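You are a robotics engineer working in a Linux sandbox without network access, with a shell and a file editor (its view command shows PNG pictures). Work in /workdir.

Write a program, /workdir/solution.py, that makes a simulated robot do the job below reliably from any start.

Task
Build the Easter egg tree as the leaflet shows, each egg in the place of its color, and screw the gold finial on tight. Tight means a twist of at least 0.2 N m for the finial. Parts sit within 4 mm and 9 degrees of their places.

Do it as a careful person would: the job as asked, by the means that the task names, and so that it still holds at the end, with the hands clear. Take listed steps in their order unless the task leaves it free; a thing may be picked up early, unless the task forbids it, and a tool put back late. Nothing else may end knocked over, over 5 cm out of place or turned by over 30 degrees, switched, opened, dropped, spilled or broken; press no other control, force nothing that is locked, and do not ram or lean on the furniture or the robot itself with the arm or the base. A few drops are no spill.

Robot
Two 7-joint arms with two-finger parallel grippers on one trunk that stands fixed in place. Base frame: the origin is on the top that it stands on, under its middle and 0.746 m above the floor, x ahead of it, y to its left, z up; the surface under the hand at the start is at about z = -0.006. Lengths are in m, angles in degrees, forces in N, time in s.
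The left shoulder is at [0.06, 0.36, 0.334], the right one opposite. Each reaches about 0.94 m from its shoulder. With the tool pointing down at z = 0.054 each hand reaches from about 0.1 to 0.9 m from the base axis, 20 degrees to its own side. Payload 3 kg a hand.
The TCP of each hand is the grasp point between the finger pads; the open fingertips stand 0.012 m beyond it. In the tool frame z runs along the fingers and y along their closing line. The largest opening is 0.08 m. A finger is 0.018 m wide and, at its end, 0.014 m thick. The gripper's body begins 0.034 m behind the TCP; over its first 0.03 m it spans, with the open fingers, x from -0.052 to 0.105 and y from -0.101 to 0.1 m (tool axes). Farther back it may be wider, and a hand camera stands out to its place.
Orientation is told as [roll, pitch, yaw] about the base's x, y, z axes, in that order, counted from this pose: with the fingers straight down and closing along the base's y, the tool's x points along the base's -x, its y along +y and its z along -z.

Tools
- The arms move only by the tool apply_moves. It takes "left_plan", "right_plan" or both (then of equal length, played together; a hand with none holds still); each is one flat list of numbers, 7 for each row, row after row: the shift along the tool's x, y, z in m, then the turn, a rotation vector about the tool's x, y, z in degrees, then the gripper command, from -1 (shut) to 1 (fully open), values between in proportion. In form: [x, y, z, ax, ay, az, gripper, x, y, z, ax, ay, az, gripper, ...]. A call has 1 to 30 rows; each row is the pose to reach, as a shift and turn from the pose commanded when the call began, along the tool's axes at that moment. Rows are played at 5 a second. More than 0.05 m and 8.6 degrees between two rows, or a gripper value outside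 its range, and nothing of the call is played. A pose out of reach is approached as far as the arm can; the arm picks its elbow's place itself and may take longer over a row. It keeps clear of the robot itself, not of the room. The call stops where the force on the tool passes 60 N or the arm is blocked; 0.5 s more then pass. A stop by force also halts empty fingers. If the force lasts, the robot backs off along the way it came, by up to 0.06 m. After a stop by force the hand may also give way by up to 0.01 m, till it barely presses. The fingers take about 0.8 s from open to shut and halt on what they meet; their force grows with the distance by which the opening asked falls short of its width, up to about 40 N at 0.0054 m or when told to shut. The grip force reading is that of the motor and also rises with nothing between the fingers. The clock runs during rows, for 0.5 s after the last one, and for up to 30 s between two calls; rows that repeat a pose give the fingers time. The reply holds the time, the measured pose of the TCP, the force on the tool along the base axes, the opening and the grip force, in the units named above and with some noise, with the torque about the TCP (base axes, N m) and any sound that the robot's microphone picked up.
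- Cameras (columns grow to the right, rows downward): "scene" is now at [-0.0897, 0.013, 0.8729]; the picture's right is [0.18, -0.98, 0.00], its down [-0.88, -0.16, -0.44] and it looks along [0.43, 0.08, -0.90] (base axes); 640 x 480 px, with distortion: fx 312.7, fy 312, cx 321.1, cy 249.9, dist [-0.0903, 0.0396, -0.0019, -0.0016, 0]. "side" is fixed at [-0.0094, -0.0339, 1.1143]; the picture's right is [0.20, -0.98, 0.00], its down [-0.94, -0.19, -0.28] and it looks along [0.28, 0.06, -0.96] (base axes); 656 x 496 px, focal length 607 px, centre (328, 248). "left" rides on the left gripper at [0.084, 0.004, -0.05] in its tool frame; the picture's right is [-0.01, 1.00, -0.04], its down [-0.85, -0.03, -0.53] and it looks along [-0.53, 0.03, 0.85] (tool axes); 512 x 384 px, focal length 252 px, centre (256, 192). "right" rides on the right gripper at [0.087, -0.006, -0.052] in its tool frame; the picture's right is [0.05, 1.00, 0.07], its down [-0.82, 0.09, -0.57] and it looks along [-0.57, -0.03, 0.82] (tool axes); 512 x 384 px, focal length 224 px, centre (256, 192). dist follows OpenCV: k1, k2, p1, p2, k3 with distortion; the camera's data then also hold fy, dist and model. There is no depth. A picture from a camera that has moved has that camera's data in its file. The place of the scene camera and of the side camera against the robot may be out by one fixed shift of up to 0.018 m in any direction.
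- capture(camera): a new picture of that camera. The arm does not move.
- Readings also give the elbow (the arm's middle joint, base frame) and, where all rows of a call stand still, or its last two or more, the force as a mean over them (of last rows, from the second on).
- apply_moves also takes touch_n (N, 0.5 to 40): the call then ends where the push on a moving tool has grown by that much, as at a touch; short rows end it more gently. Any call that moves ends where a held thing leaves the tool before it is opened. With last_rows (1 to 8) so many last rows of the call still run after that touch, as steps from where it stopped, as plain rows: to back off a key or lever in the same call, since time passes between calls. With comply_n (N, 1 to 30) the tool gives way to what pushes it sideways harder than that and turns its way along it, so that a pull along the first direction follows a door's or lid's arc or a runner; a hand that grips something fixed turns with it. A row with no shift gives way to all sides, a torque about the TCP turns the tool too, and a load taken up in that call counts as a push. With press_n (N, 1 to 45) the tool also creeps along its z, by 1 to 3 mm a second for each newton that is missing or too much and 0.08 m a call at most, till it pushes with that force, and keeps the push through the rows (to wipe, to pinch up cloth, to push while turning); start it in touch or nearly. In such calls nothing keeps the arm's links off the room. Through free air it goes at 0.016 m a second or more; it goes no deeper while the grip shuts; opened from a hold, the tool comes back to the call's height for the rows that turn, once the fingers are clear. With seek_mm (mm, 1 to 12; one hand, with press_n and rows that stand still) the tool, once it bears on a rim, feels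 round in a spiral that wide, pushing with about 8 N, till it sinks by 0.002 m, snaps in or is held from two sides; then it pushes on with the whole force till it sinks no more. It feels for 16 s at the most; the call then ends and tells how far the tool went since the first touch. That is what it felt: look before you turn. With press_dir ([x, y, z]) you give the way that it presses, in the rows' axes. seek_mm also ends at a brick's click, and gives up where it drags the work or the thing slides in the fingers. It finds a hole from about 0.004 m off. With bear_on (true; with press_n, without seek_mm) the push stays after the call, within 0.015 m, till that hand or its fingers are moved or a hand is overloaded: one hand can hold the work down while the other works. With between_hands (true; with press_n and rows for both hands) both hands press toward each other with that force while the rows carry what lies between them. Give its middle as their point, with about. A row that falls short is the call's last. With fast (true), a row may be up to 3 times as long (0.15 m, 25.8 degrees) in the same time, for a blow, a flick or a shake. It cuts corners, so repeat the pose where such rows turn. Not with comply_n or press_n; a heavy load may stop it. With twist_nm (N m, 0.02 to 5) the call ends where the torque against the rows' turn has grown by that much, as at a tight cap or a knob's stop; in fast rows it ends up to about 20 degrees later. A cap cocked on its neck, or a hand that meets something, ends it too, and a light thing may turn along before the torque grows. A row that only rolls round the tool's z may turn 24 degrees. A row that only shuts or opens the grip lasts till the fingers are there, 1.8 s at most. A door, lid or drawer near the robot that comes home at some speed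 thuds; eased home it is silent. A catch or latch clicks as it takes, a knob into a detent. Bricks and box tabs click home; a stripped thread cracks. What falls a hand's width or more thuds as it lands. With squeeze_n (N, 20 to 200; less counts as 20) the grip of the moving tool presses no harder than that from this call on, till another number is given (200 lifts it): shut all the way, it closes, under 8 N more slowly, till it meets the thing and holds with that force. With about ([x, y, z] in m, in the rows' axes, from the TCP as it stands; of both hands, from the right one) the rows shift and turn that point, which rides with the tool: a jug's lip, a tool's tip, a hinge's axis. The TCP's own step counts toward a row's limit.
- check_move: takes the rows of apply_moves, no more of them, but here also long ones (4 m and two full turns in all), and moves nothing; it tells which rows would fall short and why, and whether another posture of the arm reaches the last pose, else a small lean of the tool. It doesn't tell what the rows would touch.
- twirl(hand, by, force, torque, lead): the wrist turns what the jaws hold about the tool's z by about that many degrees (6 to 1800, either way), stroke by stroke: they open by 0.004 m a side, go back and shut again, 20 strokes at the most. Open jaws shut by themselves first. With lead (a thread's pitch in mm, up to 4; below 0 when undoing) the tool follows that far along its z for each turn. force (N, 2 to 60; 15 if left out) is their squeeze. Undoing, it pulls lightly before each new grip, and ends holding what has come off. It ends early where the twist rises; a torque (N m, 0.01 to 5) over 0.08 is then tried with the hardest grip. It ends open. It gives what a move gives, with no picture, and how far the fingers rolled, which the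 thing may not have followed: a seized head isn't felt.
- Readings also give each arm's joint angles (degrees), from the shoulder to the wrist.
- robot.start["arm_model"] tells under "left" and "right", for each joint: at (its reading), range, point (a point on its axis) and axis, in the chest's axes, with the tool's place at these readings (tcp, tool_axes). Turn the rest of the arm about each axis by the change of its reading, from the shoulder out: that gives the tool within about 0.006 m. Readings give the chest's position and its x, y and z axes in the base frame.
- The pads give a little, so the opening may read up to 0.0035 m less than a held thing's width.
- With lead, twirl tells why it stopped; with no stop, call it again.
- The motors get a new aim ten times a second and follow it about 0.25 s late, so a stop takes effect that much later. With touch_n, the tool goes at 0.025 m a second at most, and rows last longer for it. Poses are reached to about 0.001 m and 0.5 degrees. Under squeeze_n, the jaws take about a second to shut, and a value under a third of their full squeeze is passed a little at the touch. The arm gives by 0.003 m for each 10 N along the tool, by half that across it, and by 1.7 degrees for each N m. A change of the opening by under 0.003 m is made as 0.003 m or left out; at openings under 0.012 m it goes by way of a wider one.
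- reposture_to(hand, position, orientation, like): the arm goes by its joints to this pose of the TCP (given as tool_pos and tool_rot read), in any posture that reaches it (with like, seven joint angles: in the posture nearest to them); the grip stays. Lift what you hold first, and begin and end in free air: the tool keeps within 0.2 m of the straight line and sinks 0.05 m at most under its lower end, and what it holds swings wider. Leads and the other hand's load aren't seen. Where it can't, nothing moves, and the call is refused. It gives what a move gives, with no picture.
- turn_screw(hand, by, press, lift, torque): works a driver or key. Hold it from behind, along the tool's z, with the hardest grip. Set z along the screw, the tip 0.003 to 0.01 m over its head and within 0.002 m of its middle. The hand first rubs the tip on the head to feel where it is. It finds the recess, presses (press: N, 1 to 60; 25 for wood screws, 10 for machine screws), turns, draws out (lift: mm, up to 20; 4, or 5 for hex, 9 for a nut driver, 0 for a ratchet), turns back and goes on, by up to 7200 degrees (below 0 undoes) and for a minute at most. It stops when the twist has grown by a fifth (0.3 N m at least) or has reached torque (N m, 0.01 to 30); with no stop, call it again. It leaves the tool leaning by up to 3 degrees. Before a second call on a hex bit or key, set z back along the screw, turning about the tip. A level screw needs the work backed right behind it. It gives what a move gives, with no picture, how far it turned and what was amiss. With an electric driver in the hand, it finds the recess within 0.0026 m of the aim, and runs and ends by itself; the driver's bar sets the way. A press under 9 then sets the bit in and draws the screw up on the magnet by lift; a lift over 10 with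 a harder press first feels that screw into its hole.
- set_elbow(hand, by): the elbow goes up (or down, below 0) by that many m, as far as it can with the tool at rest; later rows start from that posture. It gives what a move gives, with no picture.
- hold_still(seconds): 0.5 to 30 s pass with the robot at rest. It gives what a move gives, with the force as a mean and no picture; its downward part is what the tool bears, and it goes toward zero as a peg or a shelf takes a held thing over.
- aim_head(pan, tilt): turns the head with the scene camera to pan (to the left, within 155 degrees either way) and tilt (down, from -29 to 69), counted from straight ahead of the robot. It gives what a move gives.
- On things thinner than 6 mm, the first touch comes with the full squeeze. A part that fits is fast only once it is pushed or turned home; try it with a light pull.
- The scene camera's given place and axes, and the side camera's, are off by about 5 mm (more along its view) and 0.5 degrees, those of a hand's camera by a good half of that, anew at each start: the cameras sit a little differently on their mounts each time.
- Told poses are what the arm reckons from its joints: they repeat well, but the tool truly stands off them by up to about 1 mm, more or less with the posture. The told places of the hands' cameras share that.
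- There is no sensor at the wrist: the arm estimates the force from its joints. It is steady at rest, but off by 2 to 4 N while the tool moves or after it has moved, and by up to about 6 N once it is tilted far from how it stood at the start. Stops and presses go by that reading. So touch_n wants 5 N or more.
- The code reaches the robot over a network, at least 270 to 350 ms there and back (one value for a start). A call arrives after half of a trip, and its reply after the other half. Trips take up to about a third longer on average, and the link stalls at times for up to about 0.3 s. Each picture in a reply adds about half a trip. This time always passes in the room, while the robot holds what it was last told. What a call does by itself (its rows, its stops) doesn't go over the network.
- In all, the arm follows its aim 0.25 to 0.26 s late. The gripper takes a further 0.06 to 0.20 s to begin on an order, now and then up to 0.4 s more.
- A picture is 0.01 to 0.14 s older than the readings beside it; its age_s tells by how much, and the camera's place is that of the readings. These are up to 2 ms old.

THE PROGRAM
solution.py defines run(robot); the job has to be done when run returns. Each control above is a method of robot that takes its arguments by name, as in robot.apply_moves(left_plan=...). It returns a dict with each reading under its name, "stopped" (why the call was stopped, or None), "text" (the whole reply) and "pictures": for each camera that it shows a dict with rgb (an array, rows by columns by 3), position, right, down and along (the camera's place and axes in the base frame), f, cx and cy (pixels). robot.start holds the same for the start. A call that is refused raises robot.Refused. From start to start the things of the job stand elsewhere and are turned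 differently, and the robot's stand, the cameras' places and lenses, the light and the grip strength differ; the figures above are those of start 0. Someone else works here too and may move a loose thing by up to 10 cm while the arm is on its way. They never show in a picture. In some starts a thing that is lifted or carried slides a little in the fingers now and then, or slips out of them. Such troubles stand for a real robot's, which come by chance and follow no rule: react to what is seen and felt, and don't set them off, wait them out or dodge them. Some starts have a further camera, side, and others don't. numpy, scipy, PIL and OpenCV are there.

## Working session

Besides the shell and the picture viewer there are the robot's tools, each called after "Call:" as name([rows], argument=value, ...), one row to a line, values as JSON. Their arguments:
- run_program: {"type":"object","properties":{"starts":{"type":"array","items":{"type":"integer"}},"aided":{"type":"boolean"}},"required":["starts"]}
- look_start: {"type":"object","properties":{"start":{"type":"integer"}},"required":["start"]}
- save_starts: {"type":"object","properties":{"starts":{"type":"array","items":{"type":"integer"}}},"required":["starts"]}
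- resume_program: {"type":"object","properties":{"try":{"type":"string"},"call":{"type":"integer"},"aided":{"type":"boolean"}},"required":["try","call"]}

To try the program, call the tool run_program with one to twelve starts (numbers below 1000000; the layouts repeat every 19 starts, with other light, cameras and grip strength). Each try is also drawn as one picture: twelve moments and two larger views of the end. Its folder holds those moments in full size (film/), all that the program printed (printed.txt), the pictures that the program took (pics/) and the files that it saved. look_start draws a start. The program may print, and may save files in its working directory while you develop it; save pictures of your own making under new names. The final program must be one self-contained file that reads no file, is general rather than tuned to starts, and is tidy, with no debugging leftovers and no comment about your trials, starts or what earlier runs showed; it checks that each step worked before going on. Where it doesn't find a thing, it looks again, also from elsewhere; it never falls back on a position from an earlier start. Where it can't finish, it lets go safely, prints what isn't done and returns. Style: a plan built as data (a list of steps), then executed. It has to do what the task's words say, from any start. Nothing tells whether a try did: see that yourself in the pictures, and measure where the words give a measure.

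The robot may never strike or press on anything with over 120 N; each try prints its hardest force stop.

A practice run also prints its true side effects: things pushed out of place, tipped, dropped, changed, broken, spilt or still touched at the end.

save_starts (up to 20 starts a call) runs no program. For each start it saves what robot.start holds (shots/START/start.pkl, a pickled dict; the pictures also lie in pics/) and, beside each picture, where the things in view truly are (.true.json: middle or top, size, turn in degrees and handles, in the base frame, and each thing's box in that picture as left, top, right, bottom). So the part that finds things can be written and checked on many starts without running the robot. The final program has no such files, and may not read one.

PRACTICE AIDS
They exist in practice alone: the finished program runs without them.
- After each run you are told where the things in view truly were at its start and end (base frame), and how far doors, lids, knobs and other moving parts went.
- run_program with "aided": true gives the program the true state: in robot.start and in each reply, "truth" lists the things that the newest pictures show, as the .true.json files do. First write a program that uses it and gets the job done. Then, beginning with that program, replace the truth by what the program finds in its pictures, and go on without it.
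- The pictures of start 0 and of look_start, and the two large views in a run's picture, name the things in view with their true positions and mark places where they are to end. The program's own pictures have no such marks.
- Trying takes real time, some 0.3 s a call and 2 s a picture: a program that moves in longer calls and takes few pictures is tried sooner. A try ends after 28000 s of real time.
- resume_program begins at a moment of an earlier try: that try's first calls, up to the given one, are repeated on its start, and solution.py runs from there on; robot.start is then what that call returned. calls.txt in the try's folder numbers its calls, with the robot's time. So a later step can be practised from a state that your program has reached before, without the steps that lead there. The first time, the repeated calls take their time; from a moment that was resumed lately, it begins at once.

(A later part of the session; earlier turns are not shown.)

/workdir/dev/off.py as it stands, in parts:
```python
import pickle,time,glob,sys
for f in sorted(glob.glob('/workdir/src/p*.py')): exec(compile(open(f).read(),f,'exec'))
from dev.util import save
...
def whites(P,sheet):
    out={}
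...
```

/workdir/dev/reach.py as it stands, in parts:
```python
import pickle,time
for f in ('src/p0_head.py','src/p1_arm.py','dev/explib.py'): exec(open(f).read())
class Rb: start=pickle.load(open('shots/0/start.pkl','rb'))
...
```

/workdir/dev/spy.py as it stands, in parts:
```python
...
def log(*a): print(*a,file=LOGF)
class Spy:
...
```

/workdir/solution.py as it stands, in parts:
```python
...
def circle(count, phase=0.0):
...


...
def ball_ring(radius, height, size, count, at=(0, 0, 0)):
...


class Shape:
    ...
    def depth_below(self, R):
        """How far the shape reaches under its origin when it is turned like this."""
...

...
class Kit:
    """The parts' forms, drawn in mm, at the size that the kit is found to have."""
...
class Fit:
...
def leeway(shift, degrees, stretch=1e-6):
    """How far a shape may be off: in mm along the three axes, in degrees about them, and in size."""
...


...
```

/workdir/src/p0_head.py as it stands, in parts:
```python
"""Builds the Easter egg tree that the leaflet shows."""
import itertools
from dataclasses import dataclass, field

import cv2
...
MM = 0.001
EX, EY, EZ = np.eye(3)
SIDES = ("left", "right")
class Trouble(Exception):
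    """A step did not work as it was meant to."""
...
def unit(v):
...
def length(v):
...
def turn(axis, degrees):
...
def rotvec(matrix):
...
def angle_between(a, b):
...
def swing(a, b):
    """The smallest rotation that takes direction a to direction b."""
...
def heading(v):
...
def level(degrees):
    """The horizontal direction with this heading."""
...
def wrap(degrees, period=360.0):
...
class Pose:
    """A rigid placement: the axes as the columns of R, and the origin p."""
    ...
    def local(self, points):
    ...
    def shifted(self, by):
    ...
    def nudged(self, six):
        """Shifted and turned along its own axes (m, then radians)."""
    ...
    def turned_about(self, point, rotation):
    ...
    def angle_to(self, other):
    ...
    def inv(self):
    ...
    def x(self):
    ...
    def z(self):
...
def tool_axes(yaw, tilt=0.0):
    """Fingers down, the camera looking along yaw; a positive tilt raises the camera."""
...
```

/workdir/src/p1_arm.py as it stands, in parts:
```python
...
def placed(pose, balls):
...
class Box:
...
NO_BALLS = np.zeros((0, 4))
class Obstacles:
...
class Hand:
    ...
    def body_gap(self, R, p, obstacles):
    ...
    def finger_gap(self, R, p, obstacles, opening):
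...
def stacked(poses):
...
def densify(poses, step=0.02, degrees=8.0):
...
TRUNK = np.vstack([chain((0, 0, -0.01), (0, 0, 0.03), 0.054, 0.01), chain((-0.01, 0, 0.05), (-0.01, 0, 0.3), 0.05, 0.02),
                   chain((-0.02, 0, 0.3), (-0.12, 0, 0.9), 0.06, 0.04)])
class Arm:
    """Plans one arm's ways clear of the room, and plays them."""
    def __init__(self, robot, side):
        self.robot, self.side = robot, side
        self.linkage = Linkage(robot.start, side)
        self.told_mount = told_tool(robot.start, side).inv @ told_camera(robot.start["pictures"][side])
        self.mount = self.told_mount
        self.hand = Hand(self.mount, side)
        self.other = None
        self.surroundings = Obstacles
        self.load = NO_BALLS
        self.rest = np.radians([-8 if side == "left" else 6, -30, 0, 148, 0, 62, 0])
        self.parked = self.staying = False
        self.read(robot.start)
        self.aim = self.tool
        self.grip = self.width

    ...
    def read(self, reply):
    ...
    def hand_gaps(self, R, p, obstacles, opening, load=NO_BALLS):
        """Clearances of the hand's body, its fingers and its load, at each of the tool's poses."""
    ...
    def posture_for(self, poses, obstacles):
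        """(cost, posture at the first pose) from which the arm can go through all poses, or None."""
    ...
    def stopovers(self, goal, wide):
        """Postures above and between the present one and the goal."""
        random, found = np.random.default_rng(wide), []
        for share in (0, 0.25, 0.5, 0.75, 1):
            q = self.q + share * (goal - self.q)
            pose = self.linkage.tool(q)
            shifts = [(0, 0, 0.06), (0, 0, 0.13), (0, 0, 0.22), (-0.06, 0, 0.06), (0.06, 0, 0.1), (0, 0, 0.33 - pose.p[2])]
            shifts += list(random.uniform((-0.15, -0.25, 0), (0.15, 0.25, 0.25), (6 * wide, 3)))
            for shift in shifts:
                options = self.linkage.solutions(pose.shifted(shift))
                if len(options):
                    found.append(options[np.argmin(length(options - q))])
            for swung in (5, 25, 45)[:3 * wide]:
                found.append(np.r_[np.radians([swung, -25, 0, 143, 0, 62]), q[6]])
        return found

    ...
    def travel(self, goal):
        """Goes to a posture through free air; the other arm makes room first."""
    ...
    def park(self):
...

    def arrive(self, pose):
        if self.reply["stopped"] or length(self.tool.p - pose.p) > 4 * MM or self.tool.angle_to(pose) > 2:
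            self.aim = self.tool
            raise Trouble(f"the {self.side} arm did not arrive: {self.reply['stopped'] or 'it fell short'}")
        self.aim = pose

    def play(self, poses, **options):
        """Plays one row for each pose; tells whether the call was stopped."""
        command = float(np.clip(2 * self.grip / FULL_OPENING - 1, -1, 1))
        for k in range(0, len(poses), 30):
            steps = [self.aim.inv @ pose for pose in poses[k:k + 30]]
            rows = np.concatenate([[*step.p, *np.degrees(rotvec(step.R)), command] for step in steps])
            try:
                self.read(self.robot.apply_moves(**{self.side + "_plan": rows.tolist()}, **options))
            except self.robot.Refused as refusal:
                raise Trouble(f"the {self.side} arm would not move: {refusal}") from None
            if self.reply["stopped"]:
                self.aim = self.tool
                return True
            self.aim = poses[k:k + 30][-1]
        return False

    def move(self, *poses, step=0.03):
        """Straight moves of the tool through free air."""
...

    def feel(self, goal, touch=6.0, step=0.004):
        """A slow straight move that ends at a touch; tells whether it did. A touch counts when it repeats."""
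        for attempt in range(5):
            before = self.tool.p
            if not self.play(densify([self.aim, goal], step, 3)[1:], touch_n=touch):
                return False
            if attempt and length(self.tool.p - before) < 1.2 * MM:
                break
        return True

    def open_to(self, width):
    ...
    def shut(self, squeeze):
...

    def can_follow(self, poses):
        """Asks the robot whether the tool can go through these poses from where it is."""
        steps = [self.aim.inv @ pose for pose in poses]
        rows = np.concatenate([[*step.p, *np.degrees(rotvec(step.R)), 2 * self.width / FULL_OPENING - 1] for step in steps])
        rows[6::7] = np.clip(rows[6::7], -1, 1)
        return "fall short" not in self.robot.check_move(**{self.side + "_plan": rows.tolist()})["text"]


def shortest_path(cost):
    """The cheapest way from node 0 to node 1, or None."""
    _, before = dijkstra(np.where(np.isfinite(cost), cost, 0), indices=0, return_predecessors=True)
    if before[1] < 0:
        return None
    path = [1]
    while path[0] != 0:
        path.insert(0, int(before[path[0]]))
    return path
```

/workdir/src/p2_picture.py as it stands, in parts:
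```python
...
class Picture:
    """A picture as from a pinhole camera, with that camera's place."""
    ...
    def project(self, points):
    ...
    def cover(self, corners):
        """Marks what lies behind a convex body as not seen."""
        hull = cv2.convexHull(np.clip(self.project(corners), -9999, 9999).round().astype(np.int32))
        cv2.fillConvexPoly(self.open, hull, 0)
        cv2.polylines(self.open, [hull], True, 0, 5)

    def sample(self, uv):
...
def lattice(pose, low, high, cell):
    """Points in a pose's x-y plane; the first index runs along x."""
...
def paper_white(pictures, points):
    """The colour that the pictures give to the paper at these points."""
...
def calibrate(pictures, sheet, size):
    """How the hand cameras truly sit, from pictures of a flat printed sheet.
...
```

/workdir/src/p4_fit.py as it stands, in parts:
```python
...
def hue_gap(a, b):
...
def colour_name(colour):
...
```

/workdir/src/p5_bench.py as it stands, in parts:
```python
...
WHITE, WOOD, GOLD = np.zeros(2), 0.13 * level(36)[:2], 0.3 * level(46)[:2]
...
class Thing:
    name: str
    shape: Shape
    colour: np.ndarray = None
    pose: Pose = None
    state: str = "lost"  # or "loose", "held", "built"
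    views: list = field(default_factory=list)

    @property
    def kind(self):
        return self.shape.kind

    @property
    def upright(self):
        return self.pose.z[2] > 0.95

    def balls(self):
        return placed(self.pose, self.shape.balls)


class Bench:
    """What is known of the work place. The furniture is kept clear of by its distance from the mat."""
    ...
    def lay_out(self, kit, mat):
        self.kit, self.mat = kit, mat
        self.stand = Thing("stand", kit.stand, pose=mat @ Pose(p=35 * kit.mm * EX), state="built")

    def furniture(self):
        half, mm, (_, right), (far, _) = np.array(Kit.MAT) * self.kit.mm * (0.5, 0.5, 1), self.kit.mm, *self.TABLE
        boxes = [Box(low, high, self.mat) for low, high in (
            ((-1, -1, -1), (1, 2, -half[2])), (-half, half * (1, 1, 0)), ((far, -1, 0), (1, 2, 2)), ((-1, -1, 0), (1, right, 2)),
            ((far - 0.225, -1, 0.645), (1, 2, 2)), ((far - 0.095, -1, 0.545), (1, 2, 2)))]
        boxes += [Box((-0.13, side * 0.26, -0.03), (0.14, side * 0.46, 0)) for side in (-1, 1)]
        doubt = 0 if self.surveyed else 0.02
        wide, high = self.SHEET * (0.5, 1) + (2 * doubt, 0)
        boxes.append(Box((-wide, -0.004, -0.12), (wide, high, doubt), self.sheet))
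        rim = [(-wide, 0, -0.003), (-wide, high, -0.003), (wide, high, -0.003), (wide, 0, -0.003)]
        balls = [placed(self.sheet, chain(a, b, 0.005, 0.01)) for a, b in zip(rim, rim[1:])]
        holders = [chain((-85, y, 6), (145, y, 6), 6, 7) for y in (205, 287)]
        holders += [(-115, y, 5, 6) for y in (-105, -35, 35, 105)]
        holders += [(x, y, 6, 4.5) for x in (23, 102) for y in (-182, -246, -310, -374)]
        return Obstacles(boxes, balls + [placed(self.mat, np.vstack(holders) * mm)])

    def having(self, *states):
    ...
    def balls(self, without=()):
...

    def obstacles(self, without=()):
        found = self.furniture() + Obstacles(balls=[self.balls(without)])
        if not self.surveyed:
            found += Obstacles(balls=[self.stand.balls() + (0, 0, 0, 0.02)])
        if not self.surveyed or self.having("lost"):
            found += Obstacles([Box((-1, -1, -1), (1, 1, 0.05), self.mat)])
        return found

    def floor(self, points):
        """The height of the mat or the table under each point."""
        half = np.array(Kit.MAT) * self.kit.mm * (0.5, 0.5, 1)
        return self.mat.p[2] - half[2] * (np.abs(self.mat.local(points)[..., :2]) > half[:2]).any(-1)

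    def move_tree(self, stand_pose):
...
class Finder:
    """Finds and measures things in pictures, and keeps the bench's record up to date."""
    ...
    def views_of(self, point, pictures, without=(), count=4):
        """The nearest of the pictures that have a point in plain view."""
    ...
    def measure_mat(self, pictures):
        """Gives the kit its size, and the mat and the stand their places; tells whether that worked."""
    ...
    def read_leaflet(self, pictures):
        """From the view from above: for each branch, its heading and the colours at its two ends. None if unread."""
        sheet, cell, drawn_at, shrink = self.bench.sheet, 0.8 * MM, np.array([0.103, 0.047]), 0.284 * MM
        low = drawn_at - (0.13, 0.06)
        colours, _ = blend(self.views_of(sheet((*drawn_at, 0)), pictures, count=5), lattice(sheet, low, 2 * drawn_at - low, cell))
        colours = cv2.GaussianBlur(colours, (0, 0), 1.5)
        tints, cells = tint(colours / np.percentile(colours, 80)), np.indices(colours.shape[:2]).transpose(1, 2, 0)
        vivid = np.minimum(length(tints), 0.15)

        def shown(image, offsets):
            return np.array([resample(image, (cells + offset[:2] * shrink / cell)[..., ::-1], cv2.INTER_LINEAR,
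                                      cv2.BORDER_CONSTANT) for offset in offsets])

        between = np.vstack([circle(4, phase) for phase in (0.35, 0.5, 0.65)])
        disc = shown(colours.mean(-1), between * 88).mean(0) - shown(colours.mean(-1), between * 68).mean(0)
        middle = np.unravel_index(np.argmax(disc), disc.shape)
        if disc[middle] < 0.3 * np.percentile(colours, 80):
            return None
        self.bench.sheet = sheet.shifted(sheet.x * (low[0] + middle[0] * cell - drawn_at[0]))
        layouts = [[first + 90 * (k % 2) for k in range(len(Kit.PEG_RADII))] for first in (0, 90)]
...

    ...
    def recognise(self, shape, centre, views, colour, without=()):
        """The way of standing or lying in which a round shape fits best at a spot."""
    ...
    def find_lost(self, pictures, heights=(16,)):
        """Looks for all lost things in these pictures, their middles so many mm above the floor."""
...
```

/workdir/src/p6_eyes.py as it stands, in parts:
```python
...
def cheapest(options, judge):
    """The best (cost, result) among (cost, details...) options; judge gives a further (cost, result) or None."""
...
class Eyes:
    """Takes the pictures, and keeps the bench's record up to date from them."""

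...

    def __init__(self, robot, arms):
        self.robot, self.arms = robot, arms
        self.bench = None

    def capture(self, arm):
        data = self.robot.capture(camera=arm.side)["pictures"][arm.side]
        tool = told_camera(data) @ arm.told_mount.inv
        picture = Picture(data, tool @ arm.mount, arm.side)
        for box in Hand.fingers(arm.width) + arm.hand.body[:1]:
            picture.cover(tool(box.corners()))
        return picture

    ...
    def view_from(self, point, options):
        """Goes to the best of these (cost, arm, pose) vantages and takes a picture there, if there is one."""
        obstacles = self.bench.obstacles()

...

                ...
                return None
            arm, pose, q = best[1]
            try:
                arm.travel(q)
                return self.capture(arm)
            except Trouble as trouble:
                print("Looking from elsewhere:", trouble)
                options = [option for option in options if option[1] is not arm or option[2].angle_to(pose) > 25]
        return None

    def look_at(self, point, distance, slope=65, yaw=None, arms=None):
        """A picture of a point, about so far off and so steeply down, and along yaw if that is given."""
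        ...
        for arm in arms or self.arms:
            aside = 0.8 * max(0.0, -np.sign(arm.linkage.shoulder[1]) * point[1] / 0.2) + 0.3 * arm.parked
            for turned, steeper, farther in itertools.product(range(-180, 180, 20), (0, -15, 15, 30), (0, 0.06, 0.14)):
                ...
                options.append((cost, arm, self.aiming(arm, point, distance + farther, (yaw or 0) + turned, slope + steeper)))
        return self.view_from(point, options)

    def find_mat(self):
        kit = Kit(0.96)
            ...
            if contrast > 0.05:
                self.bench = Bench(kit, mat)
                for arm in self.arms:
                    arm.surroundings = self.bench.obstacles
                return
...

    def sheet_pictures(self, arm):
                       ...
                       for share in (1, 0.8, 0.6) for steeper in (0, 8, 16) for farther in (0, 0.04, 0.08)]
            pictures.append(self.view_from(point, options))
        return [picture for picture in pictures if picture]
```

```bash
cd /workdir && python - <<'E'
s=open('src/p1_arm.py').read()
s=s.replace('''            shifts = [(0, 0, 0.06), (0, 0, 0.13), (0, 0, 0.22), (-0.06, 0, 0.06), (0.06, 0, 0.1), (0, 0, 0.33 - pose.p[2])]
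            shifts += list(random.uniform((-0.15, -0.25, 0), (0.15, 0.25, 0.25), (6 * wide, 3)))''','''            shifts = [(0, 0, 0.05), (0, 0, 0.12), (-0.07, 0, 0.05), (0.06, 0, 0.1), (-0.09, 0, -0.04), (0, 0, 0.29 - pose.p[2])]
            shifts += list(random.uniform((-0.15, -0.2, 0.1 - pose.p[2]), (0.15, 0.2, 0.36 - pose.p[2]), (6 * wide, 3)))''')
s=s.replace('''    def feel(self, goal, touch=6.0, step=0.004):
        """A slow straight move that ends at a touch; tells whether it did. A touch counts when it repeats."""
''','''    def feel(self, goal, touch=6.0, step=0.005):
        """A slow straight move that ends at a touch; tells whether it did. A touch counts when it repeats."""
''')
s=s.replace('''            if self.reply["stopped"]:
                self.aim = self.tool
                return True
            self.aim = poses[k:k + 30][-1]
        return False
''','''            self.aim = self.tool if self.reply["stopped"] else poses[k:k + 30][-1]
            self.check_load()
            if self.reply["stopped"]:
                return True
        return False

    def check_load(self):
        if len(self.load) and self.width < 7 * MM:
            self.load, self.aim = NO_BALLS, self.tool
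            raise Trouble(f"the part has left the {self.side} hand")
''')
s=s.replace('''    def arrive(self, pose):
''','''    def arrive(self, pose):
        self.check_load()
''')
open('src/p1_arm.py','w').write(s)

s=open('src/p6_eyes.py').read()
s=s.replace('''    """Takes the pictures, and keeps the bench's record up to date from them."""''','''    """Brings the cameras to where they see what is needed."""''')
s=s.replace('''
    def __init__(self, robot, arms):
        self.robot, self.arms = robot, arms
        self.bench = None
''','''    SWEEP = ((-0.24, 0.1), (-0.16, 0.27), (-0.12, 0.42), (0.12, 0.42), (0.16, 0.27), (0.08, 0.12))  # on one side of the mat
    OUTSKIRTS = ((-0.35, 0.15), (-0.28, 0.54), (0, 0.54), (0.3, 0.5), (0.32, 0.28))

    def __init__(self, robot, arms):
        self.robot, self.arms = robot, arms
        self.bench = self.finder = None
        self.whites = {}
''')
s=s.replace('''        picture = Picture(data, tool @ arm.mount, arm.side)
''','''        picture = Picture(data, tool @ arm.mount, arm.side)
        picture.white = self.whites.get(arm.side, picture.white)
        arm.tool = tool
''')
s=s.replace("        return self.view_from(point, options)\n\n    def find_mat","        return self.view_from(point, options)\n\n    def find_mat")
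s=s.replace('''takes a picture there, if there is one."""''','''gives a list of the picture from there; empty if there is none."""''')
s=s.replace("                return None\n            arm, pose, q","                break\n            arm, pose, q").replace("return self.capture(arm)","return [self.capture(arm)]").replace("angle_to(pose) > 25]\n        return None","angle_to(pose) > 25]\n        return []")
s=s.replace('''                self.bench = Bench(kit, mat)
''','''                self.bench = Bench(kit, mat)
                self.finder = Finder(self.bench, np.vstack([TRUNK] + [arm.linkage.column for arm in self.arms]) - (0, 0, 0, 0.01))
''')
s=s.replace('''            pictures.append(self.view_from(point, options))
        return [picture for picture in pictures if picture]
''','''            pictures += self.view_from(point, options)
        return pictures

    def sweep(self, arm, spots, distance=0.3):
        return [picture for x, y in spots for picture in self.look_at(self.bench.mat((x, arm.sign * y, 0)), distance, 70, arms=[arm])]

    def round_tree(self, arm, height, distance, slope, yaws):
        point, ahead = self.bench.stand.pose(height * EZ), heading(self.bench.mat.x)
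        return [picture for yaw in yaws for picture in self.look_at(point, distance, slope, ahead - arm.sign * yaw, [arm])]

    def survey(self):
        """Looks over the bench, learns how the hand cameras sit, and measures the kit. Gives the pictures."""
        self.find_mat()
        bench, pictures = self.bench, []
        for distance in 0.3, 0.24:
            for arm in self.arms[::-1]:
                pictures += self.sweep(arm, self.SWEEP, distance) + self.sheet_pictures(arm)
                pictures += self.round_tree(arm, 0.16, 0.16, 45, (20, 70))
            corrections, doubts, bench.sheet = calibrate(pictures, bench.sheet, bench.SHEET)
            if max(doubts.values()) < 0.3 * MM:
                break
        else:
            raise Trouble("the hand cameras do not see enough of the leaflet")
        paper = lattice(bench.sheet, (-0.17, 0.02), (0.17, 0.28), 6 * MM)
        for arm in self.arms:
            own = [picture for picture in pictures if picture.name == arm.side]
            arm.mount, self.whites[arm.side] = arm.mount.nudged(corrections[arm.side]), paper_white(own, paper)
            for picture in own:
                picture.pose, picture.white = picture.pose.nudged(corrections[arm.side]), self.whites[arm.side]
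        if not self.finder.measure_mat(pictures):
            pictures += [picture for arm in self.arms for picture in self.sweep(arm, self.SWEEP, 0.22)]
            if not self.finder.measure_mat(pictures):
                raise Trouble("the stand is not found on the mat")
        return pictures

    def read_leaflet(self, pictures):
        for yaw in 0, 30, -30, None:
            layout = self.finder.read_leaflet(pictures)
            if layout:
                self.bench.surveyed = True
                return layout
            if yaw is not None:
                pictures = self.look_at(self.bench.sheet((0.1, 0.05, 0)), 0.2, 55, heading(-self.bench.sheet.z) + yaw)
        raise Trouble("the leaflet cannot be read")

    def further_looks(self):
        """Ever wider searches, each as a list of new pictures."""
        for thing in self.bench.having("lost"):
            for yaws in ((-40, 40), (-120, 120)) if thing.pose else ():
                point = np.r_[thing.pose.p[:2], self.bench.mat.p[2]]
                if thing.state == "lost":
                    yield [picture for yaw in yaws for picture in self.look_at(point, 0.26, 70, yaw)]
        for looks in (lambda arm: self.sweep(arm, self.SWEEP, 0.25), lambda arm: self.sweep(arm, self.OUTSKIRTS),
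                      lambda arm: self.round_tree(arm, 0.02, 0.28, 40, (0, 50, 100))):
            for arm in sorted(self.arms, key=lambda arm: arm.parked):
                yield looks(arm)

    def search(self):
        """Looks on till all lost things are found. What stays unseen is given up."""
        pictures = []
        if self.bench.having("lost"):
            for more in self.further_looks():
                pictures += more
                if pictures and self.finder.find_lost(pictures, (16, 28, 42)):
                    return
        for thing in self.bench.having("lost"):
            print(f"A {thing.name} is nowhere to be seen.")
            thing.state = "gone"
''')
s=s.replace("-np.sign(arm.linkage.shoulder[1]) * point[1]","-arm.sign * point[1]")
open('src/p6_eyes.py','w').write(s)
s=open('src/p1_arm.py').read()
s=s.replace("        self.robot, self.side = robot, side\n","        self.robot, self.side, self.sign = robot, side, 1 if side == \"left\" else -1\n")
open('src/p1_arm.py','w').write(s)
s=open('src/p5_bench.py').read()
s=s.replace('# or "loose", "held", "built"','# or "loose", "held", "built", "gone"')
s+='''
    def look_again(self, thing, picture):
        """Measures a loose thing anew; it is lost if the picture does not show it. Tells whether it is still there."""
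        on_its_foot = thing.upright and thing.kind != "branch"
        found = self.fit(thing, [picture], leeway((3, 3, 0.8), 0 if on_its_foot else 1 if thing.kind == "branch" else 4))
        if found.support > self.SURE:
            thing.pose = found.pose
        else:
            thing.state = "lost"
        return thing.state == "loose"

    def check_neighbours(self, thing, picture):
        """Notices when things near this one are no longer where they were."""
        for other in self.bench.having("loose"):
            if other is not thing and length(other.pose.p - picture.pose.p) < 0.25 and self.views_of(other.pose.p, [picture], [other]):
                found = self.fit(other, [picture], leeway(2, 1))
                if found.count > 40 and found.support < 0.25:
                    other.state = "lost"

    def in_hand(self, thing, picture, tool):
        """Measures how a thing sits in the fingers, and blanks it out of the picture. Tells whether it was made out."""
        pivot = Pose(tool.R, tool.p if thing.kind == "branch" else thing.pose(thing.shape.waist * EZ))
        spread = leeway((2.5, 0.4, 2.5), (1, 4, 0.5) if thing.kind == "branch" else (2, 7, 2))
        found = fit(thing.shape, thing.pose, [picture], spread, thing.colour, pivot=pivot)
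        if found.support < 0.65:
            guesses = [thing.pose.turned_about(pivot.p, turn(tool.y, np.degrees(spread[4]) * pitch)).shifted(tool.R @ (x, 0, z) * MM)
                       for pitch in (-6, -3, 0, 3, 6) for x, z in ((0, 0), (6, 0), (-6, 0), (0, 6))]
            found = max([found] + [fit(thing.shape, guess, [picture], spread, thing.colour, pivot=pivot) for guess in guesses],
                        key=Fit.evidence)
        if found.support > self.SURE:
            thing.pose = found.pose
        for _, piece in thing.shape.pieces:
            points = thing.pose(piece)
            picture.cover(points[picture.pose.local(points)[:, 2] > 0.01])
        return found.support > self.SURE
'''
open('src/p5_bench.py','w').write(s)
s=open('src/p2_picture.py').read()
s=s.replace('''        hull = cv2.convexHull(np.clip(self.project(corners), -9999, 9999).round().astype(np.int32))
        cv2.fillConvexPoly(self.open, hull, 0)
        cv2.polylines(self.open, [hull], True, 0, 5)
''','''        if len(corners):
            hull = cv2.convexHull(np.clip(self.project(corners), -9999, 9999).round().astype(np.int32))
            cv2.fillConvexPoly(self.open, hull, 0)
            cv2.polylines(self.open, [hull], True, 0, 5)
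''')
open('src/p2_picture.py','w').write(s)

open('src/p7_hands.py','w').write('''
# ---------------------------------------------------------------- choosing how to take and to put

@dataclass(eq=False)
class Goal:
    """Where a thing is to be let go, and from how far above it comes down."""
    pose: Pose
    rise: float
    on_tree: bool = False
    costs: dict = field(default_factory=dict)

    def tool(self, shape, hold, near):
        """The tool's pose, turned least from the axes near, that brings a held shape here."""
        if shape.kind == "branch":
            ends = [self.pose @ Pose(turn(EZ, yaw)) @ hold.inv for yaw in (0, 180)]
            return min(ends, key=Pose(near).angle_to)
        R = swing(near @ hold.z, self.pose.z) @ near
        if self.on_tree:
            return Pose(R, self.pose.p - R @ hold.p)
        tilt = np.degrees(np.arctan2(R[2, 0], -R[2, 2]))
        R = turn(R[:, 1], np.clip(np.clip(tilt, -30, 53) - tilt, -16, 16)) @ R  # from this lean it rights itself
        return Pose(R, self.pose.p + (shape.depth_below(R @ hold.R) - shape.depth_below(self.pose.R)) * EZ - R @ hold.p)


@dataclass
class Way:
    """Poses for the tool to go through, the last being where the fingers shut or open."""
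    arm: Arm
    path: list
    opening: float
    width: float
    onward: list = field(default_factory=list)
    posture: np.ndarray = None


def grips(shape, pose):
    """(cost, tool pose, width between the fingers) for each way of gripping a shape."""
    if shape.kind == "branch":
        radius, bar, pad = shape.peg[0], shape.radius * 1.13, shape.radius * 1.75
        spots = [(out / 0.08, out, bar) for out in np.arange(0.026, radius - 0.02, 0.007)] + [(3, radius, pad)]
        up = turn(EX, 0 if pose.z[2] > 0 else 180)
        return [(cost + abs(tilt + 15) / 40 + lift / 8, pose @ Pose(up @ turn(EZ, end)) @ Pose(tool_axes(180, tilt), (out, 0, lift * MM)), width)
                for cost, out, width in spots for end in (0, 180) for tilt in (0, -10, -20, -30, -40) for lift in (2, 5, 8.5)]
    width, waist = 2 * shape.radius, pose(shape.waist * EZ)
    if pose.z[2] > 0.95:
        return [(lift / 6, Pose(tool_axes(yaw, tilt), waist + lift * MM * EZ), width)
                for yaw in range(0, 360, 15) for tilt in range(-30, 61, 10) for lift in (2, 5.5)]
    return [((lift + along) / 8, Pose(tool_axes(heading(pose.z) + yaw, tilt), waist + (lift * EZ + along * pose.z) * MM), width)
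            for yaw in (0, 180) for tilt in range(-35, 61, 5) for lift in (1.5, 3.5, 5.5) for along in (0, 5)]


def crowding(gaps, least, ample):
    """The cost of clearances: none where they are ample, endless below the least."""
    return np.where(gaps < least, np.inf, 2.5 * np.maximum(0, 1 - gaps / ample) ** 2).sum(-1)


class Planner:
    LEAST, AMPLE = np.array([4, 0.5]) * MM, np.array([22, 8]) * MM  # round the hand's body and round the fingers

    def __init__(self, bench, arms):
        self.bench, self.arms = bench, arms
        self.reserved = NO_BALLS

    def best_way(self, thing, options, paths):
        """The cheapest Way among (cost, arm, last pose, width) options; paths gives (cost, path, onward) for a last pose."""
        around = self.bench.obstacles([thing], ground=False) + Obstacles(balls=[self.reserved])
        ground, sifted = self.bench.ground(), []
        for arm, width in {(option[1], option[3]): None for option in options}:
            costs, poses = zip(*[(cost, pose) for cost, whose, pose, wide in options if whose is arm and wide == width])
            for extra, opening in (0, width + 14 * MM), (0.7, width + 6.5 * MM):
                R, p = stacked(poses)
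                low = np.minimum(arm.hand.body_gap(R, p, ground) - MM, arm.hand.finger_gap(R, p, ground, opening)) < 1.2 * MM
                total = np.array(costs) + extra + crowding(arm.hand_gaps(R, p, around, opening)[:, :2], self.LEAST, self.AMPLE)
                sifted += [(total[k], arm, poses[k], opening, width) for k in np.nonzero(np.isfinite(total) & ~low)[0]]

        def judge(arm, last, opening, width):
            for cost, path, onward, load in paths(arm, last):
                gaps = arm.hand_gaps(*stacked(densify(path + onward, 0.012)), around, opening, load)
                if (gaps[:, :2] >= self.LEAST).all() and gaps[:, 2].min() >= min(gaps[-1, 2], 0) - MM:
                    found = arm.posture_for(path + onward, around + ground)
                    there = arm.hand_gaps(*stacked([last]), around, opening)[0]
                    cost += np.subtract(*crowding(np.array([gaps.min(0), there])[:, :2], self.LEAST, self.AMPLE))
                    return found and (cost + found[0], Way(arm, path, opening, width, onward, found[1]))
            return None

        return cheapest(sifted, judge)

    def to_take(self, thing, goal=None, pose=None, arms=None):
        """(cost, Way) for taking a thing so that it can be put at the goal, or None."""
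        pose = pose or thing.pose

        def paths(arm, grip):
            load = placed(grip.inv @ pose, thing.shape.balls) if thing.state != "built" else NO_BALLS
            for cost, lift, away in (0, 14, -grip.z), (0.2, 14, EZ), (1, 2, unit(-grip.z * (1, 1, 0.02))):
                lifted = grip.shifted(lift * MM * EZ)
                yield cost, [lifted.shifted(0.055 * away), lifted, grip], [], load

        options = [(cost + 0.3 * arm.parked + (self.cost_to_put(arm, thing, grip.inv @ pose, width, goal) if goal else 0), arm, grip, width)
                   for arm in arms or self.arms for cost, grip, width in grips(thing.shape, pose)]
        return self.best_way(thing, [option for option in options if np.isfinite(option[0])], paths)

    def cost_to_put(self, arm, thing, hold, width, goal):
        along = hold.inv.p[0 if thing.kind == "branch" else 2]
        key = arm.side, round(np.degrees(np.arctan2(hold.z[0], -hold.z[2])) / 3), round(abs(along) / 0.004)
        if key not in goal.costs:
            goal.costs[key] = (self.to_put(arm, thing, hold, width, goal) or (np.inf,))[0]
        return goal.costs[key]

    def to_put(self, arm, thing, hold, width, goal):
        """(cost, Way) for putting a held thing at the goal, or None."""
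        def paths(arm, seat):
            above = seat.shifted(goal.rise * EZ)
            for cost, away in (0, -seat.z), (0.5, EZ):
                looks = [above.shifted(0.05 * away + aside * seat.y) for aside in ((0.022, -0.018) if goal.on_tree else (0,))]
                yield cost, [*looks, above, seat], [seat.shifted(0.06 * away)], NO_BALLS

        options = []
        for yaw in range(0, 360, 180 if thing.kind == "branch" or goal.pose.z[2] < 0.9 else 15):
            ahead = heading(goal.pose.x if goal.pose.z[2] > 0.9 else goal.pose.z)
            seat = goal.tool(thing.shape, hold, tool_axes(ahead + yaw))
            tilt = np.degrees(np.arctan2(seat.x[2], -seat.z[2]))
            liked, allowed = {"egg": (30, 75), "bead": (0, 36), "finial": (0, 7), "branch": (-15, 40)}[thing.kind]
            if not goal.on_tree or abs(tilt - liked) < allowed:
                options.append((abs(tilt - liked) / 25 if goal.on_tree else abs(tilt) / 60, arm, seat, width))
        return self.best_way(thing, options, paths)

    def free_spots(self, thing, count=8):
        """Places on the mat or the table with room round them, the best first."""
        bench = self.bench
        points = lattice(bench.mat, (-0.28, -0.44), (0.15, 0.44), 0.015).reshape(-1, 3)
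        points[:, 2] = bench.floor(points)
        around = bench.obstacles([thing], ground=False) + Obstacles(balls=[TRUNK] + [arm.linkage.column for arm in self.arms])
        flat = np.ptp(bench.floor(points[:, None] + 0.03 * circle(8)), axis=1) == 0
        points = points[flat & (around.gap(points + 0.008 * EZ) > 0.022) & (length(points - bench.stand.pose.p) > 0.2)]
        cost = (length(points - thing.pose.p) + 2 * np.abs(points[:, 1]) + 40 * (bench.mat.p[2] - points[:, 2])
                - 30 * np.minimum(around.gap(points + 0.05 * EZ), 0.08))
        points, chosen = points[np.argsort(cost)], []
        while len(points) and len(chosen) < count:
            chosen.append(points[0])
            points = points[length(points - points[0]) > 0.07]
        return chosen

    def to_set_aside(self, thing, goal=None):
        """A Way to take a thing and a Goal on free ground, from where it is easier to bring to the goal; or None."""
        spots = self.free_spots(thing)
        for spot in spots:
            standing = resting(thing.shape, spot, np.eye(3))
            way = self.to_take(thing, goal, standing.pose) and self.to_take(thing, standing)
            if way:
                return way[1], standing
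        for spot, yaw in itertools.product(spots[:4] if not thing.upright else (), range(0, 360, 60)):
            lying = resting(thing.shape, spot, turn(EZ, yaw) @ turn(EY, 100 if thing.kind == "egg" else 90))
            way = self.to_take(thing, resting(thing.shape, spot, np.eye(3)), lying.pose) and self.to_take(thing, lying)
            if way:
                return way[1], lying
        return None


def resting(shape, spot, R):
    return Goal(Pose(R, spot + shape.depth_below(R) * EZ), 14 * MM)


# ---------------------------------------------------------------- taking and putting

class Handler:
    """Moves one thing at a time, and knows how to get the hand clear at any moment."""

    SQUEEZE = {"branch": 40, "bead": 30, "egg": 30, "finial": 30}
    NUDGES = np.vstack([np.zeros((2, 3)), 1.3 * MM * circle(5), 2.4 * MM * circle(7)])

    def __init__(self, eyes, planner):
        self.eyes, self.finder, self.planner = eyes, eyes.finder, planner
        self.arm = self.thing = self.hold = self.width = None
        self.way_out = []

    def follow(self, arm, thing, path):
        """Looks at the thing that is to be taken, and carries the path over to where it is seen."""
        before, picture = thing.pose, self.eyes.capture(arm)
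        self.finder.check_neighbours(thing, picture)
        if not self.finder.look_again(thing, picture) or length(thing.pose.p - before.p) > 7 * MM:
            raise Trouble(f"the {thing.name} is not where it was")
        if self.eyes.bench.having("lost"):
            raise Trouble("something nearby is not where it was")
        axis = 0 if thing.kind == "branch" else 2
        yaw = heading(thing.pose.R[:, axis]) - heading(before.R[:, axis]) if abs(before.R[2, axis]) < 0.9 else 0
        return [pose.turned_about(before.p, turn(EZ, yaw)).shifted(thing.pose.p - before.p) for pose in path]

    def take(self, thing, way):
        self.arm = arm = way.arm
        arm.open_to(way.opening)
        arm.travel(way.posture)
        path = self.follow(arm, thing, way.path)
        for k in 1, 2:
            self.way_out = path[:k][::-1]
            if arm.feel(path[k], touch=8) and length(arm.tool.p - path[2].p) > 2 * MM:
                thing.state = "lost"
                raise Trouble(f"the hand met something on its way to the {thing.name}")
        path = self.follow(arm, thing, path)
        arm.trim(path[2])
        arm.shut(self.SQUEEZE[thing.kind])
        if not -5 * MM < arm.width - way.width < 2.5 * MM:
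            thing.state = "lost"
            arm.open_to(way.opening)
            raise Trouble(f"the fingers did not close on the {thing.name}")
        hold = arm.tool.inv @ thing.pose
        axis = hold.x if thing.kind == "branch" else hold.z
        hold = Pose(swing(axis, axis * (1, 0, 1))) @ hold
        self.thing, self.width, thing.state = thing, way.width, "held"
        self.set_hold(Pose(hold.R, hold.p * (1, 0, 1)))
        self.withdraw()

    def set_hold(self, hold):
        self.hold, self.arm.load = hold, placed(hold, self.thing.shape.balls)

    def withdraw(self):
        poses, self.way_out = self.way_out, []
        if poses:
            self.arm.move(*poses, step=0.014)

    def look_past_load(self):
        """A picture, after measuring in it how the held thing sits now."""
        arm, thing = self.arm, self.thing
        picture = self.eyes.capture(arm)
        thing.pose = arm.tool @ self.hold
        if not self.finder.in_hand(thing, picture, arm.tool):
            print(f"The {thing.name} is hard to make out in the hand.")
        self.set_hold(arm.tool.inv @ thing.pose)
        return picture

    def approach(self, goal, sight):
        """Brings the held thing near the goal, which sight corrects from the pictures. Gives the Way and the true seat."""
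        arm, thing = self.arm, self.thing
        for _ in range(4):
            found = self.planner.to_put(arm, thing, self.hold, self.width, goal)
            if not found:
                break
            way, pictures = found[1], []
            arm.travel(way.posture)
            for k, pose in enumerate(way.path[:-2]):
                if k:
                    arm.move(pose)
                pictures.append(self.look_past_load())
            if sight:
                goal.pose = sight(pictures)
            seat = goal.tool(thing.shape, self.hold, way.path[-1].R)
            if seat.angle_to(way.path[-1]) < 4 and length(seat.p - way.path[-1].p) < 4 * MM:
                return way, seat
        raise Trouble(f"the {thing.name} cannot be put down as it sits in the hand")

    def lower(self, goal, sight=None, slack=3 * MM, tries=1):
        """Lowers the held thing till it bears, at most slack above the goal. Gives the Way."""
        arm = self.arm
        for nudge in self.NUDGES[:tries]:
            way, seat = self.approach(goal, sight)
            above = seat.shifted(nudge + goal.rise * EZ)
            self.way_out = [above, way.path[-3]]
            arm.move(above.shifted(5 * MM * EZ), above, step=0.014)
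            arm.trim(above)
            arm.feel(arm.aim.shifted(-(goal.rise + 2 * MM) * EZ), touch=8 if self.thing.kind == "branch" else 6,
                     step=0.005 if goal.rise > 0.03 else 0.002)
            self.thing.pose = arm.tool @ self.hold
            if arm.tool.p[2] - seat.p[2] < slack:
                return way
            self.withdraw()
        raise Trouble(f"the {self.thing.name} does not go down to its place")

    def let_go(self, way, state):
        arm, thing = self.arm, self.thing
        self.thing, thing.state, arm.load = None, state, NO_BALLS
        self.way_out = [arm.aim.shifted(way.onward[0].p - way.path[-1].p)]
        arm.open_to(way.opening)
        self.withdraw()

    def put_down(self, goal):
        """Sets the held thing on the ground, and sees how it has come to rest."""
        thing = self.thing
        self.let_go(self.lower(goal, slack=6 * MM), "lost")
        picture = self.eyes.capture(self.arm)
        found = self.finder.recognise(thing.shape, goal.pose(thing.shape.waist * EZ), [picture], thing.colour) \\
            if thing.kind != "branch" else self.finder.fit(thing, [picture], leeway(3, 3))
        if found.support > 0.5:
            thing.pose, thing.state = found.pose, "loose"
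        self.eyes.search()

    def set_aside(self, thing, goal=None):
        found = self.planner.to_set_aside(thing, goal)
        if not found:
            raise Trouble(f"the {thing.name} is out of the hands' reach")
        self.take(thing, found[0])
        self.put_down(found[1])

    def fetch(self, things, goal):
        """Takes whichever of these things is easiest to bring to the goal, moving it first if need be."""
        for _ in range(4):
            loose = [thing for thing in things if thing.state == "loose"]
            ways = [(*found, thing) for thing in loose if (found := self.planner.to_take(thing, goal))]
            if ways:
                _, way, thing = min(ways, key=lambda entry: entry[0])
                return self.take(thing, way)
            if not loose:
                raise Trouble("the part for it is not to be found")
            self.set_aside(max(loose, key=lambda thing: thing.upright), goal)
        raise Trouble("the part does not come to stand so that it can be taken")

    def get_clear(self):
        """Backs the hand out from wherever it is, and sets down what it still holds."""
        thing = self.thing
        try:
            self.withdraw()
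            if thing and len(self.arm.load):
                self.put_down(self.nearest_rest())
        finally:
            if self.thing and not len(self.arm.load):
                self.thing, thing.state, thing.pose = None, "lost", self.arm.tool @ self.hold

    def nearest_rest(self):
        thing = self.thing
        turns = [np.eye(3)] + [turn(EZ, yaw) @ turn(EY, 0 if thing.kind == "branch" else 95) for yaw in (90, 0, 180, 270)]
        for R, spot in itertools.product(turns, self.planner.free_spots(thing)):
            goal = resting(thing.shape, spot, R)
            room = self.eyes.bench.obstacles(ground=False).gap(goal.pose(thing.shape.balls[:, :3])) - thing.shape.balls[:, 3]
            if room.min() > 3 * MM and self.planner.to_put(self.arm, thing, self.hold, self.width, goal):
                return goal
        raise Trouble(f"there is no room to set the {thing.name} down")
''')

s=open('src/p1_arm.py').read()
s=s.replace('''    def feel(self''','''    def trim(self, pose):
        """Makes up for what the tool is still short of a pose."""
        for _ in range(2):
            if length(pose.p - self.tool.p) > 0.35 * MM or self.tool.angle_to(pose) > 0.6:
                self.play([self.aim @ self.tool.inv @ pose])

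    def feel(self''')
open('src/p1_arm.py','w').write(s)
s=open('src/p5_bench.py').read()
s=s.replace('''    def furniture(self):
        half, mm, (_, right), (far, _) = np.array(Kit.MAT) * self.kit.mm * (0.5, 0.5, 1), self.kit.mm, *self.TABLE
        boxes = [Box(low, high, self.mat) for low, high in (
            ((-1, -1, -1), (1, 2, -half[2])), (-half, half * (1, 1, 0)), ((far, -1, 0), (1, 2, 2)), ((-1, -1, 0), (1, right, 2)),
''','''    def ground(self):
        half = self.half_mat
        return Obstacles([Box((-1, -1, -1), (1, 2, -half[2]), self.mat), Box(-half, half * (1, 1, 0), self.mat)])

    def furniture(self):
        mm, (_, right), (far, _) = self.kit.mm, *self.TABLE
        boxes = [Box(low, high, self.mat) for low, high in (
            ((far, -1, -1), (1, 2, 2)), ((-1, -1, -1), (1, right, 2)),
''')
s=s.replace("        self.kit, self.mat = kit, mat\n","        self.kit, self.mat, self.half_mat = kit, mat, np.array(Kit.MAT) * kit.mm * (0.5, 0.5, 1)\n")
s=s.replace("        half = np.array(Kit.MAT) * self.kit.mm * (0.5, 0.5, 1)\n","        half = self.half_mat\n")
s=s.replace('''    def obstacles(self, without=()):
        found = self.furniture() + Obstacles(balls=[self.balls(without)])
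''','''    def obstacles(self, without=(), ground=True):
        found = self.furniture() + Obstacles(balls=[self.balls(without)]) + (self.ground() if ground else Obstacles())
''')
s=s.replace('''        boxes += [Box((-0.13, side * 0.26, -0.03), (0.14, side * 0.46, 0)) for side in (-1, 1)]
''','')
s=s.replace('''        return Obstacles([Box((-1, -1, -1), (1, 2, -half[2]), self.mat), Box(-half, half * (1, 1, 0), self.mat)])
''','''        plates = [Box((-0.13, side * 0.26, -0.03), (0.14, side * 0.46, 0)) for side in (-1, 1)]
        return Obstacles([Box((-1, -1, -1), (1, 2, -half[2]), self.mat), Box(-half, half * (1, 1, 0), self.mat), *plates])
''')
open('src/p5_bench.py','w').write(s)

open('src/p8_job.py','w').write('''
# ---------------------------------------------------------------- building the tree

@dataclass(eq=False)
class Step:
    """One entry of the plan: the action, the parts that would do, and their seat on the stand or on an earlier step's part."""
    text: str
    action: object
    parts: list = field(default_factory=list)
    seat: Pose = None
    on: "Step" = None
    thing: Thing = None
    done: bool = False


class Builder:
    TRIES = 6
    LEAD, TWIST = 1.25, 0.4  # the finial's pitch in mm, and the twist in N m that it is tightened to
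    STUD_SHOWING = 8 * MM

    def __init__(self, robot):
        self.robot = robot
        self.arms = [Arm(robot, side) for side in SIDES]
        self.arms[0].other, self.arms[1].other = self.arms[::-1]
        self.eyes = Eyes(robot, self.arms)
        self.bench = self.finder = self.planner = self.handler = None
        self.plan = []

    def prepare(self):
        """Surveys the bench, reads the leaflet and draws up the plan."""
        pictures = self.eyes.survey()
        self.bench, self.finder = self.eyes.bench, self.eyes.finder
        self.plan = make_plan(self.bench.kit, self.eyes.read_leaflet(pictures))
        self.bench.things = list(dict.fromkeys(thing for step in self.plan for thing in step.parts))
        self.finder.find_lost(pictures)
        self.eyes.search()
        self.planner = Planner(self.bench, self.arms)
        self.handler = Handler(self.eyes, self.planner)

    def carry_out(self):
        for step in self.plan:
            if not self.attempt(step) and step.action not in (Builder.clear_ground, Builder.set_egg):
                break

    def attempt(self, step):
        for _ in range(self.TRIES):
            try:
                self.handler.get_clear()
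                if not (step.thing and step.thing.state == "lost" and step.action is not Builder.screw_on and self.confirm(step)):
                    self.eyes.search()
                    step.action(self, step)
                step.done = True
                break
            except Trouble as trouble:
                print(f"To {step.text}: {trouble}.")
        return step.done

    def finish(self):
        """Lets go, brings the hands clear and tells what is not done."""
        chores = [self.handler.get_clear] if self.handler else []
        for chore in chores + [arm.park for arm in self.arms]:
            try:
                chore()
            except Trouble as trouble:
                print(f"To come clear: {trouble}.")
        undone = [step.text for step in self.plan if not step.done] if self.plan else ["build the tree"]
        print("Not done: " + "; ".join(undone) if undone else "The tree is built and its finial is tight.")

    # -- where things belong, and whether they are there

    def place(self, step):
        """Where a step's part belongs, as the tree stands now."""
        place = self.bench.stand.pose @ step.seat
        if step.on and step.on.thing.kind == "branch":
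            branch = step.on.thing
            pegs = branch.pose([branch.shape.peg, branch.shape.peg * (-1, 1, 1)])
            place.p = min(pegs, key=lambda peg: length(peg - place.p)) + step.parts[0].shape.foot * EZ
        return place

    def sight_post(self, pictures):
        """Corrects the tree's place by its highest round part."""
        stand = self.bench.stand
        beads = [thing for thing in self.bench.having("built") if thing.kind == "bead"]
        mark = max(beads, key=lambda bead: bead.pose.p[2]) if len(beads) > 1 else stand
        found = self.finder.fit(mark, pictures, leeway((2, 2, 0.6), 0))
        if found.support < Finder.SURE and mark is not stand:
            mark, found = stand, self.finder.fit(stand, pictures, leeway((2, 2, 0.6), 0))
        if found.support > Finder.SURE:
            self.bench.move_tree(stand.pose.shifted(found.pose.p - mark.pose.p))
        return found.support > Finder.SURE

    def sight_branch(self, branch, pictures, degrees=1.5):
        found = self.finder.fit(branch, pictures, leeway((1.2, 1.2, 0.8), (0.4, 0.4, degrees)))
        if found.support > Finder.SURE:
            branch.pose = found.pose
        return found.support > Finder.SURE

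    def measure_tree(self):
        """Looks at the tree from several sides, and measures where it stands and how it is turned. Gives the pictures."""
        stand, arm = self.bench.stand, min(self.arms, key=lambda arm: arm.parked)
        pictures = self.eyes.round_tree(arm, 0.11, 0.27, 50, (90, 40, -20))
        found = max((self.finder.fit(stand, pictures, leeway((6, 6, 0.5), 0), stand.pose.shifted(shift))
                     for shift in [0 * EZ, *circle(6) * 0.02]), key=Fit.evidence)
        if found.support > Finder.SURE:
            self.bench.move_tree(found.pose)
        branches = [thing for thing in self.bench.having("built") if thing.kind == "branch"]
        if branches:
            lowest = branches[0]
            found = max((self.finder.fit(lowest, pictures, leeway(1, (0.3, 0.3, 3)), lowest.pose @ Pose(turn(EZ, yaw)))
                         for yaw in range(-48, 49, 8)), key=Fit.evidence)
            yaw = wrap(heading(found.pose.x) - heading(lowest.pose.x))
            if found.support > Finder.SURE:
                self.bench.move_tree(stand.pose @ Pose(turn(EZ, yaw)))
        for branch in branches:
            self.sight_branch(branch, pictures, 4)
        return pictures

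    def sits(self, step, pictures):
        """Whether the pictures show a step's part in its place; None if they do not show enough of that place."""
        thing, place = step.thing, self.place(step)
        found = self.finder.fit(thing, pictures, leeway((1.5, 1.5, 2), (1.5, 1.5, 3) if thing.kind == "branch" else (2, 2, 0)), place)
        if found.count < 25:
            return None
        if found.support < Finder.SURE or length(found.pose.p - place.p) > 3.5 * MM or found.pose.angle_to(place) > 8:
            return False
        yaw = wrap(heading(found.pose.x) - heading(place.x))
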